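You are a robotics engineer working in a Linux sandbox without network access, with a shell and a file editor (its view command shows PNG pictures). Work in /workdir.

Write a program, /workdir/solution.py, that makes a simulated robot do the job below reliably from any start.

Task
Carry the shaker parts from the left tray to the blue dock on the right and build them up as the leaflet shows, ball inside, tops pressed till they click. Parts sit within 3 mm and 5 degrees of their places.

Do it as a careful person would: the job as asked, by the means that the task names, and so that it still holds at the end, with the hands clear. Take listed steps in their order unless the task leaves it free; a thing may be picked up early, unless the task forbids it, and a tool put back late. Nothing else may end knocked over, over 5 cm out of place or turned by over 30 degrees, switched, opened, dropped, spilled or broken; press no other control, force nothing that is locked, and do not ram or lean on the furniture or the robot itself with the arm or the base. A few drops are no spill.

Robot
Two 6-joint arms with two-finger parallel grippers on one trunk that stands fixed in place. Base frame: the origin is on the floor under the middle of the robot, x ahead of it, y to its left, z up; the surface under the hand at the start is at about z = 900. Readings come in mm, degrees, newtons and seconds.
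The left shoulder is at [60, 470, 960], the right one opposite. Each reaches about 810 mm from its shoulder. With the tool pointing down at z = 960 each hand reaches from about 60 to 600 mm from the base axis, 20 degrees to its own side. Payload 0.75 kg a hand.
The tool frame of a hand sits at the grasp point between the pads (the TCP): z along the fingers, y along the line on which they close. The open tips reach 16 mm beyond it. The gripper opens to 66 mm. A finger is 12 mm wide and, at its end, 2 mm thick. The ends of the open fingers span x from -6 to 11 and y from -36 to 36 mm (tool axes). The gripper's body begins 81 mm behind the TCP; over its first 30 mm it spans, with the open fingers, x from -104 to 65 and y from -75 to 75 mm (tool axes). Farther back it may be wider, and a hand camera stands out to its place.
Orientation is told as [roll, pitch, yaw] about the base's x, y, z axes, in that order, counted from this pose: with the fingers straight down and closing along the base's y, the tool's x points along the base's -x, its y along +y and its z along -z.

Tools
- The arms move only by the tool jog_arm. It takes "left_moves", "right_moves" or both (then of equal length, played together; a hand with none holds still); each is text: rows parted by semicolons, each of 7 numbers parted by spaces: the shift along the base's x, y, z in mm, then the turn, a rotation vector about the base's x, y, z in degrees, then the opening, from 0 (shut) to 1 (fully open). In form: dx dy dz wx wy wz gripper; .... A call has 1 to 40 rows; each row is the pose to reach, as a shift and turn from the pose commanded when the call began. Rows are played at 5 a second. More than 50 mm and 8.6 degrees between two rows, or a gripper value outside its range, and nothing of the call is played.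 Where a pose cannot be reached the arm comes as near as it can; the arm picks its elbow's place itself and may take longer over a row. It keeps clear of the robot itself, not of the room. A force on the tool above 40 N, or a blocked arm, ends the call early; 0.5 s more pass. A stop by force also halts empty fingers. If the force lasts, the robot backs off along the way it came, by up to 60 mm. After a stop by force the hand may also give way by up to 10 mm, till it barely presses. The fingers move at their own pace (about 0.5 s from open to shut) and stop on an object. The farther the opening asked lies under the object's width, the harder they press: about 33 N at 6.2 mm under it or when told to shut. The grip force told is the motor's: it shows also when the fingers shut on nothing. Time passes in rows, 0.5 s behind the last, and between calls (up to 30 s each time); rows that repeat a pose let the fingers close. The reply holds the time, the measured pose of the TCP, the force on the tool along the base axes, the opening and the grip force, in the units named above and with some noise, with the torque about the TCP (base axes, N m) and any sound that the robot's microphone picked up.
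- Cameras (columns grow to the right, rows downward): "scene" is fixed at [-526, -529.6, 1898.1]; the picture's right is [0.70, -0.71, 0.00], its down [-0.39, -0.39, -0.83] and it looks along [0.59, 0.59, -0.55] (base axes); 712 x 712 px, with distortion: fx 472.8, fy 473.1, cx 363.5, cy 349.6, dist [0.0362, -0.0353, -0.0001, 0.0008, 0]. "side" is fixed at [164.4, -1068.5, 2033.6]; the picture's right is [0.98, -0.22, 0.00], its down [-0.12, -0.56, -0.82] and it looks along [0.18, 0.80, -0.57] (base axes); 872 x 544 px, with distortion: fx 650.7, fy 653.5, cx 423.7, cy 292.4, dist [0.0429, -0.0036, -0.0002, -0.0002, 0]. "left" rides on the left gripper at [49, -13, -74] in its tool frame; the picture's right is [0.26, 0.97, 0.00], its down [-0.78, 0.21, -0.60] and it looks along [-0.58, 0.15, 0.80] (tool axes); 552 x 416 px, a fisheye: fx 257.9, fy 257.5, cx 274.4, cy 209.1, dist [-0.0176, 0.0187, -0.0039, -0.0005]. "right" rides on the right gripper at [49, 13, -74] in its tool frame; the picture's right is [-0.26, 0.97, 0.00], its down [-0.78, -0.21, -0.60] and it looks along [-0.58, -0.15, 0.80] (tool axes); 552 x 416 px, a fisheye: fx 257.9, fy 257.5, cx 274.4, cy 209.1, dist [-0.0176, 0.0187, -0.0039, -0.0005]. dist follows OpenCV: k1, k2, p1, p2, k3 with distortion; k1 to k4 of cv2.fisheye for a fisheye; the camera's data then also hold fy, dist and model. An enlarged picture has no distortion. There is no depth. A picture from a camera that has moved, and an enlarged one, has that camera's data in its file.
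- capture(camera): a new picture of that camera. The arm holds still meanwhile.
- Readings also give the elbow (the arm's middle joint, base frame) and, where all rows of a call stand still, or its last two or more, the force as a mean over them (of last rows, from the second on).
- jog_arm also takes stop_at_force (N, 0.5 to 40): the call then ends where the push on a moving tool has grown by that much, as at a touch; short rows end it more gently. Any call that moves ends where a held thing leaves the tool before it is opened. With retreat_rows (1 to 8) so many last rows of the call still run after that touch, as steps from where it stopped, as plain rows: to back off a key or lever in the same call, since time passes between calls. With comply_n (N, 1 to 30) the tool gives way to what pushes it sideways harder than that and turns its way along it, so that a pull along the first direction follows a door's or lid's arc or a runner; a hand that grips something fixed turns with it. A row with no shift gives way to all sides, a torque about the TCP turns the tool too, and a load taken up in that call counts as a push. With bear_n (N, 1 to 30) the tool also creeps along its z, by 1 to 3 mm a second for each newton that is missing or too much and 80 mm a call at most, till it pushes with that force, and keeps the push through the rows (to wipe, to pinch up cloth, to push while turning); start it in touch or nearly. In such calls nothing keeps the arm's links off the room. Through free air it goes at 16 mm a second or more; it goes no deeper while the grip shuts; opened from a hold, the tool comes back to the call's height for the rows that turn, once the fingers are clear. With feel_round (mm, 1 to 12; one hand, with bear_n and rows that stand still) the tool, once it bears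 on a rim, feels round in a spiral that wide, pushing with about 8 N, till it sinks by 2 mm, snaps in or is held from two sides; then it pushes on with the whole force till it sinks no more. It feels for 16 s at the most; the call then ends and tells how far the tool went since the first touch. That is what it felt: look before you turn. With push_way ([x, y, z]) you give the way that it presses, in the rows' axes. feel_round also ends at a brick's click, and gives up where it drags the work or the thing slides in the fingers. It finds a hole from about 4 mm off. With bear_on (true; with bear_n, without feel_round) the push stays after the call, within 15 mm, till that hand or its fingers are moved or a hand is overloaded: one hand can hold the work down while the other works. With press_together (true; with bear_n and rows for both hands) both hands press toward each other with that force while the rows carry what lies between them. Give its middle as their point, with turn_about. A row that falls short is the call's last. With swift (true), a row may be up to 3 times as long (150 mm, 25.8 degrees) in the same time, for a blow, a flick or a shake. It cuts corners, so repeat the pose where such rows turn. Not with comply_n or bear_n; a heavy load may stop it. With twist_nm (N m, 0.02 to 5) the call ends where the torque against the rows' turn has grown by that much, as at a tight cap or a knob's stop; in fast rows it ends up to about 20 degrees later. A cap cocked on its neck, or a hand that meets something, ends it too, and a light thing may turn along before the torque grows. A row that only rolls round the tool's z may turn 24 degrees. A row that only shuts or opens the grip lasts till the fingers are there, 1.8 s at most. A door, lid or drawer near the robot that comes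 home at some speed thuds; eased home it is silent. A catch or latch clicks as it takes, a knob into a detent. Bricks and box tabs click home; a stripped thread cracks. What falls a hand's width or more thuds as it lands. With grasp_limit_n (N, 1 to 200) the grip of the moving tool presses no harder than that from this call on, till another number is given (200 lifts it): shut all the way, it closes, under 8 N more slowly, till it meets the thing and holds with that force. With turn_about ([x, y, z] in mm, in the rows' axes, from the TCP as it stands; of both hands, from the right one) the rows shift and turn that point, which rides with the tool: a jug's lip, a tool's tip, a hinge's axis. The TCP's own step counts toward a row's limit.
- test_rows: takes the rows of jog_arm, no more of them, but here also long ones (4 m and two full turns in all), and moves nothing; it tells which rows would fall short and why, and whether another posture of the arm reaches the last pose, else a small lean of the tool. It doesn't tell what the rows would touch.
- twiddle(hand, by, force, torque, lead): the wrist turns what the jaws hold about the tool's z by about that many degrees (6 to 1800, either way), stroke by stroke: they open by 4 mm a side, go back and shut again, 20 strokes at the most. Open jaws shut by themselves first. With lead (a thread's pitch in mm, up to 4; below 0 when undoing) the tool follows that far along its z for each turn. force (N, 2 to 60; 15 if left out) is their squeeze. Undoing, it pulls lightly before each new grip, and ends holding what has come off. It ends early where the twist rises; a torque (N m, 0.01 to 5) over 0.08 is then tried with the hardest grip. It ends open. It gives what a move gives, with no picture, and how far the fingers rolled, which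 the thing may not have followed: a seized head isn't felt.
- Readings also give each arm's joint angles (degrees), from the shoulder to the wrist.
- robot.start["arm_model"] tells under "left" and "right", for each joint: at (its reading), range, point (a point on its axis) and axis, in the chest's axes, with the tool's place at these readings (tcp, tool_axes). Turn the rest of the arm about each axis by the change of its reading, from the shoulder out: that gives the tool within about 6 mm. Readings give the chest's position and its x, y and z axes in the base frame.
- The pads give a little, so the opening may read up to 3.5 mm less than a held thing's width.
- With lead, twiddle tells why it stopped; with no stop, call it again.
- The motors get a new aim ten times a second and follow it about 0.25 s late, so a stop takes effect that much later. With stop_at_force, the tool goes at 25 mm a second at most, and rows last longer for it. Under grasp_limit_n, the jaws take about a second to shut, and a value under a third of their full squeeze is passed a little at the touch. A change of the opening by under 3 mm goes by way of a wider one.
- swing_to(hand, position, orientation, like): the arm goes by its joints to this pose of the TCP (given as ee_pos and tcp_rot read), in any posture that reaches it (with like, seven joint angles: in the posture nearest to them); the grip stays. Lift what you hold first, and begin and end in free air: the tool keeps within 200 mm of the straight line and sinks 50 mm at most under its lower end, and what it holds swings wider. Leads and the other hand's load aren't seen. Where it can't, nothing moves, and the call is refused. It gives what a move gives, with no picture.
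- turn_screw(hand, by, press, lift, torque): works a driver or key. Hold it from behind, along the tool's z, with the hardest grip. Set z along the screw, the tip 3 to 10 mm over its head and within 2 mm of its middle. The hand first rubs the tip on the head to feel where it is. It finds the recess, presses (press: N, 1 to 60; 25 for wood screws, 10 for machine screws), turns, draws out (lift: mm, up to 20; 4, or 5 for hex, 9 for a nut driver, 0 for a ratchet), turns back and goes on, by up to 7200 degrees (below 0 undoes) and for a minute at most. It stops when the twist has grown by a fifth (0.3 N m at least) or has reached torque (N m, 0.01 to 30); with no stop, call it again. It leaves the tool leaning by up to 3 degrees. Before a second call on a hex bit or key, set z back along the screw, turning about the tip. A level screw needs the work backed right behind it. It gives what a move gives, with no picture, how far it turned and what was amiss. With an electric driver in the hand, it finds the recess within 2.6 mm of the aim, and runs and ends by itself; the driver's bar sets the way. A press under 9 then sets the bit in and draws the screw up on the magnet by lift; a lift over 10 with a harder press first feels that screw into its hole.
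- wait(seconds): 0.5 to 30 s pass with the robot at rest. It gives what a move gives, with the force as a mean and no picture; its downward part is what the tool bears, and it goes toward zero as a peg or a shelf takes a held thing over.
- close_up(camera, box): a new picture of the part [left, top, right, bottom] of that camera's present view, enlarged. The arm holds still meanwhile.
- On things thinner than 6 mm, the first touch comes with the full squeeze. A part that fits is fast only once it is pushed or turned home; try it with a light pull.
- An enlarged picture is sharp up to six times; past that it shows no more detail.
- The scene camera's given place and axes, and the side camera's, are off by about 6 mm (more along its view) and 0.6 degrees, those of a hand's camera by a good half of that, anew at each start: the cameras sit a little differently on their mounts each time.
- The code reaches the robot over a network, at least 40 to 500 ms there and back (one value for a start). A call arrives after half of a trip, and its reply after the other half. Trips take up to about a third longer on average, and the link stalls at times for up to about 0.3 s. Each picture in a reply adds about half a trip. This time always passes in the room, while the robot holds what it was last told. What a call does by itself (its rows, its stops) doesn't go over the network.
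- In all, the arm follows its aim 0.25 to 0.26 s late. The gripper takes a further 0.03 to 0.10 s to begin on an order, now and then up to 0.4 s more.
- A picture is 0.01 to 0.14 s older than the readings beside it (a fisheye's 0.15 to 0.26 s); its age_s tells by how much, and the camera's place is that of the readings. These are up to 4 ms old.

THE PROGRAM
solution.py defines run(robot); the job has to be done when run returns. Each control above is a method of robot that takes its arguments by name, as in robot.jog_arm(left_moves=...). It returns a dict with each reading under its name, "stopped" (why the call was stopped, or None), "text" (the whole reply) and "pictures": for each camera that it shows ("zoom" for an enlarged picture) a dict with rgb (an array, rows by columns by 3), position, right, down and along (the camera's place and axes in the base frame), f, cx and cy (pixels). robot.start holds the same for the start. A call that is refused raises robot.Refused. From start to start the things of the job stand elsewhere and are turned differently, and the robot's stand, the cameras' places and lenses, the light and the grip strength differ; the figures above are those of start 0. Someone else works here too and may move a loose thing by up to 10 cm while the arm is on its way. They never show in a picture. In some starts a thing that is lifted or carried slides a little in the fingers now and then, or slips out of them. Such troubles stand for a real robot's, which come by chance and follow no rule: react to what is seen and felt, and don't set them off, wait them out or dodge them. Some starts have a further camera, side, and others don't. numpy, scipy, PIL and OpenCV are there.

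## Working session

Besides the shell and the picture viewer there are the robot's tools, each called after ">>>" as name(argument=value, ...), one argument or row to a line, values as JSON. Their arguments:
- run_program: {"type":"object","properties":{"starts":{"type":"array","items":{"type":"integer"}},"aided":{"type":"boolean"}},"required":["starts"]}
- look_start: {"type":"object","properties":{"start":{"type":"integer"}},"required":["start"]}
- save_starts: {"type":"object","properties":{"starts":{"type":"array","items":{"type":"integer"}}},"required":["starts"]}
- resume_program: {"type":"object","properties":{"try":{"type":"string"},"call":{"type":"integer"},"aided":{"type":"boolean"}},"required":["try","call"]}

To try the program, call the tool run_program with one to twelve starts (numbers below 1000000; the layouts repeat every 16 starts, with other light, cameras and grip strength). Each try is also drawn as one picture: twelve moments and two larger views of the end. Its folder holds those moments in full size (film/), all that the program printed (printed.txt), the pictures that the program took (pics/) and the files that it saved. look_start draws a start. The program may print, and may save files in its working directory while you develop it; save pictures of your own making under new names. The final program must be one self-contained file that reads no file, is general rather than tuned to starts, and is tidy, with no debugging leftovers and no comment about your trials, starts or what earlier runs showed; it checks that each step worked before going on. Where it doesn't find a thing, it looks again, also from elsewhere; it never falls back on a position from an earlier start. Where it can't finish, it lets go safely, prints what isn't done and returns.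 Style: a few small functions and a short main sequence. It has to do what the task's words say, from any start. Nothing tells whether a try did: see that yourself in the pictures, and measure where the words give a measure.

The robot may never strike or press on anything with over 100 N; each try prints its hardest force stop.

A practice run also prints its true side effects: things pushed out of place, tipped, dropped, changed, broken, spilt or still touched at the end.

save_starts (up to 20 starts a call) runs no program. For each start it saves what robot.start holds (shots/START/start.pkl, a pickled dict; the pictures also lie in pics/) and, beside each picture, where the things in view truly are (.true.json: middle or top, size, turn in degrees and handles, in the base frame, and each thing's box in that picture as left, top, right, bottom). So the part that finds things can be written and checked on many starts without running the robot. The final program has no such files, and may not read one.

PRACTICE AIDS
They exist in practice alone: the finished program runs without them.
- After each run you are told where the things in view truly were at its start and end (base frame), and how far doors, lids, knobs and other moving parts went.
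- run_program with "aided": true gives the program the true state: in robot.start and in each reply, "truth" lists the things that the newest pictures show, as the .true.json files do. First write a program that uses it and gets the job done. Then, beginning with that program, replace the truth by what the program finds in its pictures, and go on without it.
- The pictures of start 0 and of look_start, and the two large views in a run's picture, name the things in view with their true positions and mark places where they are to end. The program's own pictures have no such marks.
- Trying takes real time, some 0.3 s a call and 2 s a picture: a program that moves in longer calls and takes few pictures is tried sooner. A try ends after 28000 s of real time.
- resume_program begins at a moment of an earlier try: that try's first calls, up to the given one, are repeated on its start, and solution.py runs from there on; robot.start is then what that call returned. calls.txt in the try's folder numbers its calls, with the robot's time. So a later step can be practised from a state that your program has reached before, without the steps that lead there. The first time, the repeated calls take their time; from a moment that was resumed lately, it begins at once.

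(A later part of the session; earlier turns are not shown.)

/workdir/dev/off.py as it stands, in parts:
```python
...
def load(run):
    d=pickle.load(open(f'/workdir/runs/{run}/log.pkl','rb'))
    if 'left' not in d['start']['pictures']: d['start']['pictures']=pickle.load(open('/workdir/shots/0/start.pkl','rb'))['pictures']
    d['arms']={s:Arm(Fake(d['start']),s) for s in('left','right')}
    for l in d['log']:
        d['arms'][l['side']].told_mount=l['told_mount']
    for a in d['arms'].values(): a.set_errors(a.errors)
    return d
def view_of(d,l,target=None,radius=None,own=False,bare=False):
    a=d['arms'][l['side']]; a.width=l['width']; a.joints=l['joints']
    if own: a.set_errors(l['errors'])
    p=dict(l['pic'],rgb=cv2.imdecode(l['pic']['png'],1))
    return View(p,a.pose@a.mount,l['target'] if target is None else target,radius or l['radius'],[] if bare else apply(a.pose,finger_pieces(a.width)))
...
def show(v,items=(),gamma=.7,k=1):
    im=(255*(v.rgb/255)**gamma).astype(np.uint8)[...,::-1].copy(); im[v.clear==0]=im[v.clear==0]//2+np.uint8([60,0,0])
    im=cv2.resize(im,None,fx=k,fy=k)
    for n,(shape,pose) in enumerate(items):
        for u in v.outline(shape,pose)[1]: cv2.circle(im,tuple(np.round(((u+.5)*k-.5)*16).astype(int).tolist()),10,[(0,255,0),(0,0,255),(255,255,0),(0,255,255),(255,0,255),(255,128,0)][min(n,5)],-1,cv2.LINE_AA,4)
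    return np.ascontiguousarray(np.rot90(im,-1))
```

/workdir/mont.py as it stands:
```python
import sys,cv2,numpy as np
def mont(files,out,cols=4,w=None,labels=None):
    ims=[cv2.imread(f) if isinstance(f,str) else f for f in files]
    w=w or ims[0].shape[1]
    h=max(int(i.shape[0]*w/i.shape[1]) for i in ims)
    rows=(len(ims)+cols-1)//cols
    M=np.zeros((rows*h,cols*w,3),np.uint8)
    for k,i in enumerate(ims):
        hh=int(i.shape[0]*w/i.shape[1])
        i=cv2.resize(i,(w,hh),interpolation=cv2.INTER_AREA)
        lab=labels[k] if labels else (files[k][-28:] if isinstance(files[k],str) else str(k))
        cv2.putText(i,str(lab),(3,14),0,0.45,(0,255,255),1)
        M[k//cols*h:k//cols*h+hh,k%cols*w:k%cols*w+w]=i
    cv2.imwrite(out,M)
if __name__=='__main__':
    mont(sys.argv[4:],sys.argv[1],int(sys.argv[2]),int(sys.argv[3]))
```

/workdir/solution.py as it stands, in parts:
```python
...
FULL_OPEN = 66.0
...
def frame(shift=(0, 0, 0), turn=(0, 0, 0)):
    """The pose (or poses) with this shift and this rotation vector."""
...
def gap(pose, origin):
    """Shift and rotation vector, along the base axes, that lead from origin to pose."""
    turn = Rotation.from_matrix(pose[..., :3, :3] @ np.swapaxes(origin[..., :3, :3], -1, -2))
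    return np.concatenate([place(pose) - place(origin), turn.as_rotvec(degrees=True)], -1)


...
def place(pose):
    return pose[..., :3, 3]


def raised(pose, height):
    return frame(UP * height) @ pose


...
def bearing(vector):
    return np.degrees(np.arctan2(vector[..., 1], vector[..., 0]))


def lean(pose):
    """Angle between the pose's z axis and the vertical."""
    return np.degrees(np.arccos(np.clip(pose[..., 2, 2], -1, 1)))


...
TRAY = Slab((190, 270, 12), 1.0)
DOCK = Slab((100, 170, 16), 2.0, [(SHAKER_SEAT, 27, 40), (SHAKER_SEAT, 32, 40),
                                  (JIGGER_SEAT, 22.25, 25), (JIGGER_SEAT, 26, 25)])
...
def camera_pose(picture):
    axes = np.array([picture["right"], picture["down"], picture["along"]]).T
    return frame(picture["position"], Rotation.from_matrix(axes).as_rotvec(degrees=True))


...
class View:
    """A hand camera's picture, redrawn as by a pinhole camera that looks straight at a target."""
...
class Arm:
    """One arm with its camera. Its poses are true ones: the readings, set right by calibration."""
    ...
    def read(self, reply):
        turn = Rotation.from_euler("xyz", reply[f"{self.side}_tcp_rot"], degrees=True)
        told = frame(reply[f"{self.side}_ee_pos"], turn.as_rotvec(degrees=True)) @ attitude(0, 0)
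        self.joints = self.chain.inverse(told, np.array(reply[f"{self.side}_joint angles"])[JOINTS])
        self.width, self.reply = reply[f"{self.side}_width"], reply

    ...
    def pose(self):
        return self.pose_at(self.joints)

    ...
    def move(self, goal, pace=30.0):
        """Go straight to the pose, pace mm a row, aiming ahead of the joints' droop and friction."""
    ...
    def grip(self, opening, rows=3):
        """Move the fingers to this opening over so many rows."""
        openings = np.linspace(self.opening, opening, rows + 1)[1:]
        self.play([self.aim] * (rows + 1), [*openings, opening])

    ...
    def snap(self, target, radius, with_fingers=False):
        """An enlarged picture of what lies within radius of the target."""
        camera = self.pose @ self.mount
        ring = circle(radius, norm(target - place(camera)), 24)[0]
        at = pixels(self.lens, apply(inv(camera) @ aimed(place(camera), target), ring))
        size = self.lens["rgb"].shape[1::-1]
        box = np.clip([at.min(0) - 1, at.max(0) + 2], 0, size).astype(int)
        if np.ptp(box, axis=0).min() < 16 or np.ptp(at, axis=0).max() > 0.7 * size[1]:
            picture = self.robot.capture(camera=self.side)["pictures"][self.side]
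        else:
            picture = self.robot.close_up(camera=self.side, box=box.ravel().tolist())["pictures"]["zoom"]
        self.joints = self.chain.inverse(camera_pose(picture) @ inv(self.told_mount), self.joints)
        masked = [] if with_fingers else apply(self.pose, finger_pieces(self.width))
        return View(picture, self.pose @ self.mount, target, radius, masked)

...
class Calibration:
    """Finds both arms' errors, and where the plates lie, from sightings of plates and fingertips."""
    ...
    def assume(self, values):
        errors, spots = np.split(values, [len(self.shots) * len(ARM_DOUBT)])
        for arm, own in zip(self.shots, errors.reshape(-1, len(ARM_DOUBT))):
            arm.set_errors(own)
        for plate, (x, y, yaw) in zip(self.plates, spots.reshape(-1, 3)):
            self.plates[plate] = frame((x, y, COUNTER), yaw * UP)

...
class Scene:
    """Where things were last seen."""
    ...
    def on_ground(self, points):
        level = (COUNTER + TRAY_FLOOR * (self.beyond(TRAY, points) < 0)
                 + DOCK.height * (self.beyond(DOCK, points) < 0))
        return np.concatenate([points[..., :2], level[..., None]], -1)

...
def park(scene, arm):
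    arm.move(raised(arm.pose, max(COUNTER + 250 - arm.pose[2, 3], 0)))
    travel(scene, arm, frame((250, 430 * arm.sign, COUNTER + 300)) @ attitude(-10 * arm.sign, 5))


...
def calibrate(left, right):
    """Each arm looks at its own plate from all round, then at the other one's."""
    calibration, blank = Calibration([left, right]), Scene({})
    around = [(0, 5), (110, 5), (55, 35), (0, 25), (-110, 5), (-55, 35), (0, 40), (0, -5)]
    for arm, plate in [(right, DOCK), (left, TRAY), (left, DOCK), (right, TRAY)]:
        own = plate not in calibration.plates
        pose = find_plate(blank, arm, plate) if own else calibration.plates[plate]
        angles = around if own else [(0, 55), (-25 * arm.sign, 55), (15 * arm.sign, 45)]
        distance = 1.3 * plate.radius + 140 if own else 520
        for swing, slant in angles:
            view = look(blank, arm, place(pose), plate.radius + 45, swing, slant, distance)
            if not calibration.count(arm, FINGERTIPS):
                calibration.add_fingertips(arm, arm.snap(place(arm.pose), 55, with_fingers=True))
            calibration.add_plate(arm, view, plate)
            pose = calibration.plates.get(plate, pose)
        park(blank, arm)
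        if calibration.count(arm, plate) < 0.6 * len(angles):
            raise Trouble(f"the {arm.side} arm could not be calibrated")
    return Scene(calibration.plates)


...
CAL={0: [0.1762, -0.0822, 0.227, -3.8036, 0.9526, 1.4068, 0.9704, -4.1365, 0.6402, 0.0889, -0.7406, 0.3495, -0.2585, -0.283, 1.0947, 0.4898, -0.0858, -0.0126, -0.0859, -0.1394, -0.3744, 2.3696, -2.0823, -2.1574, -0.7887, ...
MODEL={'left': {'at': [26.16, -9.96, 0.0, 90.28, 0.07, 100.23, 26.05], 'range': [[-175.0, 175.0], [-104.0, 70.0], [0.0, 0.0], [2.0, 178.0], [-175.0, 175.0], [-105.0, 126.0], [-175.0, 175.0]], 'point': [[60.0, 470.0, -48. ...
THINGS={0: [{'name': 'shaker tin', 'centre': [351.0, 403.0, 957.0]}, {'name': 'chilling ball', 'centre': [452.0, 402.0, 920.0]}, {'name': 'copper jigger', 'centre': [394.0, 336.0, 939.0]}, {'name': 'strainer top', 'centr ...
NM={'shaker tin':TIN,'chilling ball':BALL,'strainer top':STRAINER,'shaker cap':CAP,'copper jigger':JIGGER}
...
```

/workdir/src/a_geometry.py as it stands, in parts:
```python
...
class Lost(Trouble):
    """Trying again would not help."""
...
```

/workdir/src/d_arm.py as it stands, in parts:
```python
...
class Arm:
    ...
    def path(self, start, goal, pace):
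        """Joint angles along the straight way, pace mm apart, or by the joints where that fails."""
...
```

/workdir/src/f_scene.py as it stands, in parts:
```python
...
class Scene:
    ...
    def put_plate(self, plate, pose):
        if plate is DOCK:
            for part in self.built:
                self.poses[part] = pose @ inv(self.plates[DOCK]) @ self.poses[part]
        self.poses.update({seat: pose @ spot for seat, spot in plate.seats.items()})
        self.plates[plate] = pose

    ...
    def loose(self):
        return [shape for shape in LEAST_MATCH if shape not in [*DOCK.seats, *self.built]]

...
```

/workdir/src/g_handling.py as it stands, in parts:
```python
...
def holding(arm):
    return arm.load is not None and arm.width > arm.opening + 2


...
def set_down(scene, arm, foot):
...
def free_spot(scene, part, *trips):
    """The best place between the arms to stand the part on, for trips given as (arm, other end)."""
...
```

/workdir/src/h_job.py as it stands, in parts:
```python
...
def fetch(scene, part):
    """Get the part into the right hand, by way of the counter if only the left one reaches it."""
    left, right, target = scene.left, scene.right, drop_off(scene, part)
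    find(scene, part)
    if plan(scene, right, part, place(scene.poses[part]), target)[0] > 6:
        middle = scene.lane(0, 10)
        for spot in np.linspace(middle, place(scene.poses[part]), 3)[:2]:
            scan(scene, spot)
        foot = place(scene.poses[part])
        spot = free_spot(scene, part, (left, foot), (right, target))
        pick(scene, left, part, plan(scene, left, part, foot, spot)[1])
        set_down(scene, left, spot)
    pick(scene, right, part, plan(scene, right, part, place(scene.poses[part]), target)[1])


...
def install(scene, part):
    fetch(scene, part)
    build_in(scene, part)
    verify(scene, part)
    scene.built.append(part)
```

```bash
cd /workdir && cat >> src/h_job.py <<'E'
def let_go(scene, arm):
    """Stand what the hand still holds on the counter, and take the hand away."""
    part = arm.load
    if holding(arm):
        set_down(scene, arm, free_spot(scene, part, (arm,)))
    elif part:
        scene.poses[part], arm.load = frame(scene.on_ground(place(arm.pose)[None])[0]), None
    arm.move(raised(arm.pose, 40), 10)
    arm.grip(FULL_OPEN)


def run(robot):
    scene = Scene(Arm(robot, "left"), Arm(robot, "right"))
    try:
        calibrate(scene)
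        for part in STEPS:
            for _ in range(4):
                try:
                    install(scene, part)
                    break
                except Lost:
                    raise
                except (Trouble, robot.Refused) as trouble:
                    print(f"Trying again: {trouble}.")
                    for arm in (scene.left, scene.right):
                        let_go(scene, arm)
            else:
                raise Lost(f"the {part.name} could not be built in")
    except (Trouble, robot.Refused) as trouble:
        print(f"Giving up: {trouble}.")
    for arm in (scene.left, scene.right):
        park(scene, arm)
    undone = [part.name for part in STEPS if part not in scene.built]
    print(f"Not done: {', '.join(undone)}." if undone else "The shaker is built.")
E
cat > dev/hooks.py <<'E'


# ======== development hooks
import pickle as _pk, time as _time, sys as _sys, builtins as _bi
np.set_printoptions(precision=2,suppress=True,linewidth=200)
LOG=[]; PLAYS=[]; OUT={}; CALLS=[0]; LAST={}
def P(*a): _bi.print(f'[{CALLS[0]}]',*a,file=open('out.txt','a'))
def print(*a): _bi.print(*a); P('PRINT',*a)
def _stack(n=7):
    f=_sys._getframe(2); o=[]
    while f and len(o)<n:
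        if not f.f_code.co_name.startswith(('_','<')): o.append(f.f_code.co_name)
        f=f.f_back
    return o
TN={'tin':'shaker tin','ball':'chilling ball','strainer':'strainer top','cap':'shaker cap','jigger':'copper jigger'}
class _Spy:
    def __init__(s,r): s._r=r; s.start=r.start; s.Refused=r.Refused
    def __getattr__(s,n):
        f=getattr(s._r,n)
        def _g(**k):
            CALLS[0]+=1; r=f(**k)
            if r.get('heard'): P('HEARD',r['heard'],n,_stack())
            if r.get('stopped'): P('STOPPED',r['stopped'],_stack())
            if n in('capture','close_up'): LAST['truth']=r.get('truth') or []
            LAST['clock']=r.get('clock',LAST.get('clock')); return r
        return _g
_vinit=View.__init__
def _vi(self,picture,*a,**k):
    _vinit(self,picture,*a,**k); self.picture=picture
View.__init__=_vi
_snap=Arm.snap
def _sn(self,target,radius,*a,**k):
    v=_snap(self,target,radius,*a,**k)
    p=dict(v.picture); p['png']=cv2.imencode('.png',p.pop('rgb'))[1]
    LOG.append(dict(side=self.side,joints=self.joints,errors=self.errors,width=self.width,target=np.array(target),radius=radius,pic=p,pose=self.pose,camera=v.camera,told_mount=self.told_mount,call=CALLS[0],stack=_stack(),truth=LAST.get('truth')))
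    return v
Arm.snap=_sn
_play=Arm.play
def _pl(self,*a,**k):
    try: return _play(self,*a,**k)
    finally: PLAYS.append(dict(side=self.side,q=self.joints,aim=self.aim,pose=self.pose,push=self.push,width=self.width,call=CALLS[0],stack=_stack()))
Arm.play=_pl
_bf=best_fit
def best_fit(view,shape,guess,doubt,others):
    s=_bf(view,shape,guess,doubt,others); t=[(t['centre'],t.get('tilt')) for t in LAST.get('truth',[]) if t['name']==TN.get(shape.name)]
    LOG[-1].update(items=[(shape.name,s.pose)],match=s.match,guess=guess,doubt=doubt,others=[(o.name,p) for o,p in others])
    P(f'  #{len(LOG)-1}',LOG[-1]['side'][0],'/'.join([n for n in LOG[-1]['stack'] if n not in('sight','measure')][:2]),shape.name,'%.2f'%s.match,'d',gap(s.pose,guess)[:5],'at',place(s.pose@shape.middle).round(1),'lean %.1f'%lean(s.pose),*t)
    return s
def _trace(name,fmt):
    f=globals()[name]
    def _w(*a,**k):
        r=f(*a,**k); P(name,fmt(a,r)); return r
    globals()[name]=_w
_trace('scan',lambda a,r:(a[1:],[s.name for s in a[0].poses if s in a[0].loose()],len(a[0].cups)))
_trace('pick',lambda a,r:(a[1].side,a[2].name,'tilt %.0f width %.1f'%(180-lean(a[3]),a[1].width)))
_trace('free_spot',lambda a,r:r)
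_trace('lower',lambda a,r:(bool(r),place(a[1].pose@a[1].hold)-a[2],a[1].push))
_trace('install',lambda a,r:(a[1].name,LAST['clock']))
_cal=calibrate
def calibrate(scene):
    key=round(float(np.sum(scene.left.robot.start['pictures']['scene']['position']))+scene.left.robot.start['pictures']['scene']['f'],1)
    if key in globals().get('KNOWN',{}):
        c=Calibration([scene.left,scene.right]); c.plates={DOCK:None,TRAY:None}; c.assume(np.array(KNOWN[key]))
        for pl,po in c.plates.items(): scene.put_plate(pl,po)
    else: _cal(scene)
    OUT['key']=key; OUT['x']=np.concatenate([scene.left.errors,scene.right.errors]+[(*p[:2,3],bearing(p[:3,0])) for p in scene.plates.values()]); P('calibrated',OUT['x'][36:])
_run=run
def run(robot):
    t=_time.time()
    try: _run(_Spy(robot))
    finally:
        P('real %.0f cpu %.0f'%(_time.time()-t,_time.process_time()),'pictures',len(LOG))
        st=dict(robot.start); st['pictures']={k:dict(v,rgb=np.zeros(v['rgb'].shape[:2]+(0,))) for k,v in st.get('pictures',{}).items()}
        _pk.dump(dict(log=LOG,start=st,plays=PLAYS,**OUT),open('log.pkl','wb'))
E
cat > dev/known.py <<'E'
import pickle,glob,os,numpy as np
K=pickle.load(open('/workdir/dev/KNOWN.pkl','rb')) if os.path.exists('/workdir/dev/KNOWN.pkl') else {}
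for s,x in pickle.load(open('/workdir/dev/CAL.pkl','rb')).items():
    c=pickle.load(open(f'/workdir/shots/{s}/start.pkl','rb'))['pictures']['scene']; K.setdefault(round(float(np.sum(c['position']))+c['f'],1),x)
for f in glob.glob('/workdir/runs/*/log.pkl'):
    if not os.path.exists(f+'.seen'):
        d=pickle.load(open(f,'rb')); open(f+'.seen','w')
        if 'key' in d: K[d['key']]=d['x']
pickle.dump(K,open('/workdir/dev/KNOWN.pkl','wb'))
print('KNOWN='+repr({k:np.round(v,4).tolist() for k,v in K.items()}))
E
cat > dev/sh.py <<'E'
exec(open('/workdir/dev/off.py').read())
d=load(sys.argv[1]); idx=eval(sys.argv[2]) if len(sys.argv)>2 else range(len(d['log']))
cols=int(sys.argv[3]) if len(sys.argv)>3 else 6
ims=[];lb=[]
for i in idx:
    if i>=len(d['log']): break
    l=d['log'][i]; ims.append(show(view_of(d,l,own=True),[(NM[n],p) for n,p in l.get('items',[])] if len(sys.argv)<5 else [],k=1 if cols>3 else 2)); lb.append(f"{i} {l['side'][0]} {l.get('match',0):.2f} {[n for n in l['stack'] if n not in('sight','measure')][0]}")
os.system('rm -f /workdir/v/*.png'); mont(ims,'/workdir/v/a.png',cols,1680//cols,lb)
E
echo "NM={s.name:s for s in [*LEAST_MATCH,DOCK,TRAY]}" >> dev/off.py
cat > dev/build.sh <<'E'
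cd /workdir
case $1 in
 fast) (cat src/*.py dev/hooks.py; python dev/known.py; [ -n "$2" ] && cat $2) > solution.py;;
 full) cat src/*.py dev/hooks.py $2 > solution.py;;
 final) cat src/*.py > solution.py;;
esac
python -c "import solution"
E
bash dev/build.sh fast; df -h /workdir | tail -1; du -sh runs
```

```text
/dev/vda        252G  2.9G   79G   4% /
1.3G	runs
```

>>> run_program(
  starts=[3],
  aided=true,
)

```text
start 3: the program crashed; ended at 518 s after 443 calls; force stops 0; side effects: sk tin is still touched; picture: runs/017_start3/film.png
truly, at the start (base frame, mm): shaker tin middle [252.0, 371.0, 953.0], turned -40.0 degrees; chilling ball middle [361.0, 292.0, 920.0], turned -59.0 degrees; copper jigger middle [431.0, -7.0, 935.0], turned 92.0 degrees; strainer top middle [288.0, 87.0, 930.0], turned -110.0 degrees; shaker cap middle [362.0, 66.0, 915.0], turned -100.0 degrees; drying tray middle [341.0, 177.0, 906.0], turned -89.0 degrees; plastic cup middle [350.0, 410.0, 944.0], turned -90.0 degrees; plastic cup middle [460.0, 410.0, 944.0], turned 10.0 degrees; lane two send button middle [571.0, 102.0, 902.0], slid to -0.0 (shut 0.0, open 2.0); lane three send button middle [557.0, -130.0, 902.0], slid to -0.0 (shut 0.0, open 2.0); plastic cup middle [310.0, 510.0, 944.0], turned 60.0 degrees; plastic cup middle [420.0, 500.0, 944.0], turned -40.0 degrees; lane one send button middle [600.0, 337.0, 902.0], slid to -0.0 (shut 0.0, open 2.0); shaker dock middle [370.0, -470.0, 920.0], turned -90.0 degrees; lane four send button middle [561.0, -361.0, 902.0], slid to -0.0 (shut 0.0, open 2.0)
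truly, at the end (base frame, mm): shaker tin middle [450.0, -148.0, 1087.0], turned -105.0 degrees; chilling ball middle [450.0, -147.0, 1055.0], turned 66.0 degrees; copper jigger middle [431.0, -7.0, 935.0], turned 92.0 degrees; strainer top middle [288.0, 87.0, 930.0], turned -110.0 degrees; shaker cap middle [362.0, 66.0, 915.0], turned -100.0 degrees; lane three send button middle [557.0, -130.0, 902.0], slid to -0.0 (shut 0.0, open 2.0); plastic cup middle [310.0, 510.0, 944.0], turned 60.0 degrees; plastic cup middle [350.0, 410.0, 944.0], turned -90.0 degrees; plastic cup middle [420.0, 500.0, 944.0], turned -40.0 degrees; lane four send button middle [561.0, -361.0, 902.0], slid to -0.0 (shut 0.0, open 2.0); tall glass middle [350.0, 640.0, 975.0], turned -90.0 degrees; plastic cup middle [460.0, 410.0, 944.0], turned 10.0 degrees; lid middle [530.0, 650.0, 1129.0], turned -70.0 degrees; lane two send button middle [571.0, 102.0, 902.0], slid to -0.0 (shut 0.0, open 2.0); leaflet middle [792.0, -257.0, 1033.0], turned -89.0 degrees; shaker dock middle [370.0, -470.0, 920.0], turned -90.0 degrees
truly, parts that move: lane two send button slides from 0 (shut) to 2 (open) mm: -0 at the start, -0 to -0 on the way, -0 at the end; lane three send button slides from 0 (shut) to 2 (open) mm: -0 at the start, -0 to -0 on the way, -0 at the end; lane one send button slides from 0 (shut) to 2 (open) mm: -0 at the start, -0 to -0 on the way, -0 at the end; lane four send button slides from 0 (shut) to 2 (open) mm: -0 at the start, -0 to -0 on the way, -0 at the end; lane five send button slides from 0 (shut) to 2 (open) mm: -0 at the start, -0 to -0 on the way, -0 at the end
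Trying again: the ball does not show where it was expected.
Trying again: row 1 steps farther than a row can; nothing moved.
Giving up: row 1 steps farther than a row can; nothing moved.
Traceback (most recent call last):
  File "solution.py", line 1234, in run
    try: _run(_Spy(robot))
         ~~~~^^^^^^^^^^^^^
  File "solution.py", line 1162, in run
    park(scene, arm)
    ~~~~^^^^^^^^^^^^
  File "solution.py", line 834, in park
    arm.move(raised(arm.pose, max(COUNTER + 250 - arm.pose[2, 3], 0)))
    ~~~~~~~~^^^^^^^^^^^^^^^^^^^^^^^^^^^^^^^^^^^^^^^^^^^^^^^^^^^^^^^^^^
  File "solution.py", line 597, in move
    self.play(aims[first:first + 40])
    ~~~~~~~~~^^^^^^^^^^^^^^^^^^^^^^^^
  File "solution.py", line 1204, in _pl
    try: return _play(self,*a,**k)
                ~~~~~^^^^^^^^^^^^^
  File "solution.py", line 570, in play
    stopped = self.read(self.robot.jog_arm(**{f"{self.side}_moves": text}))["stopped"]
                        ~~~~~~~~~~~~~~~~~~^^^^^^^^^^^^^^^^^^^^^^^^^^^^^^^^
  File "solution.py", line 1185, in _g
    CALLS[0]+=1; r=f(**k)
                   ~^^^^^
Refused: row 1 steps farther than a row can; nothing moved
```

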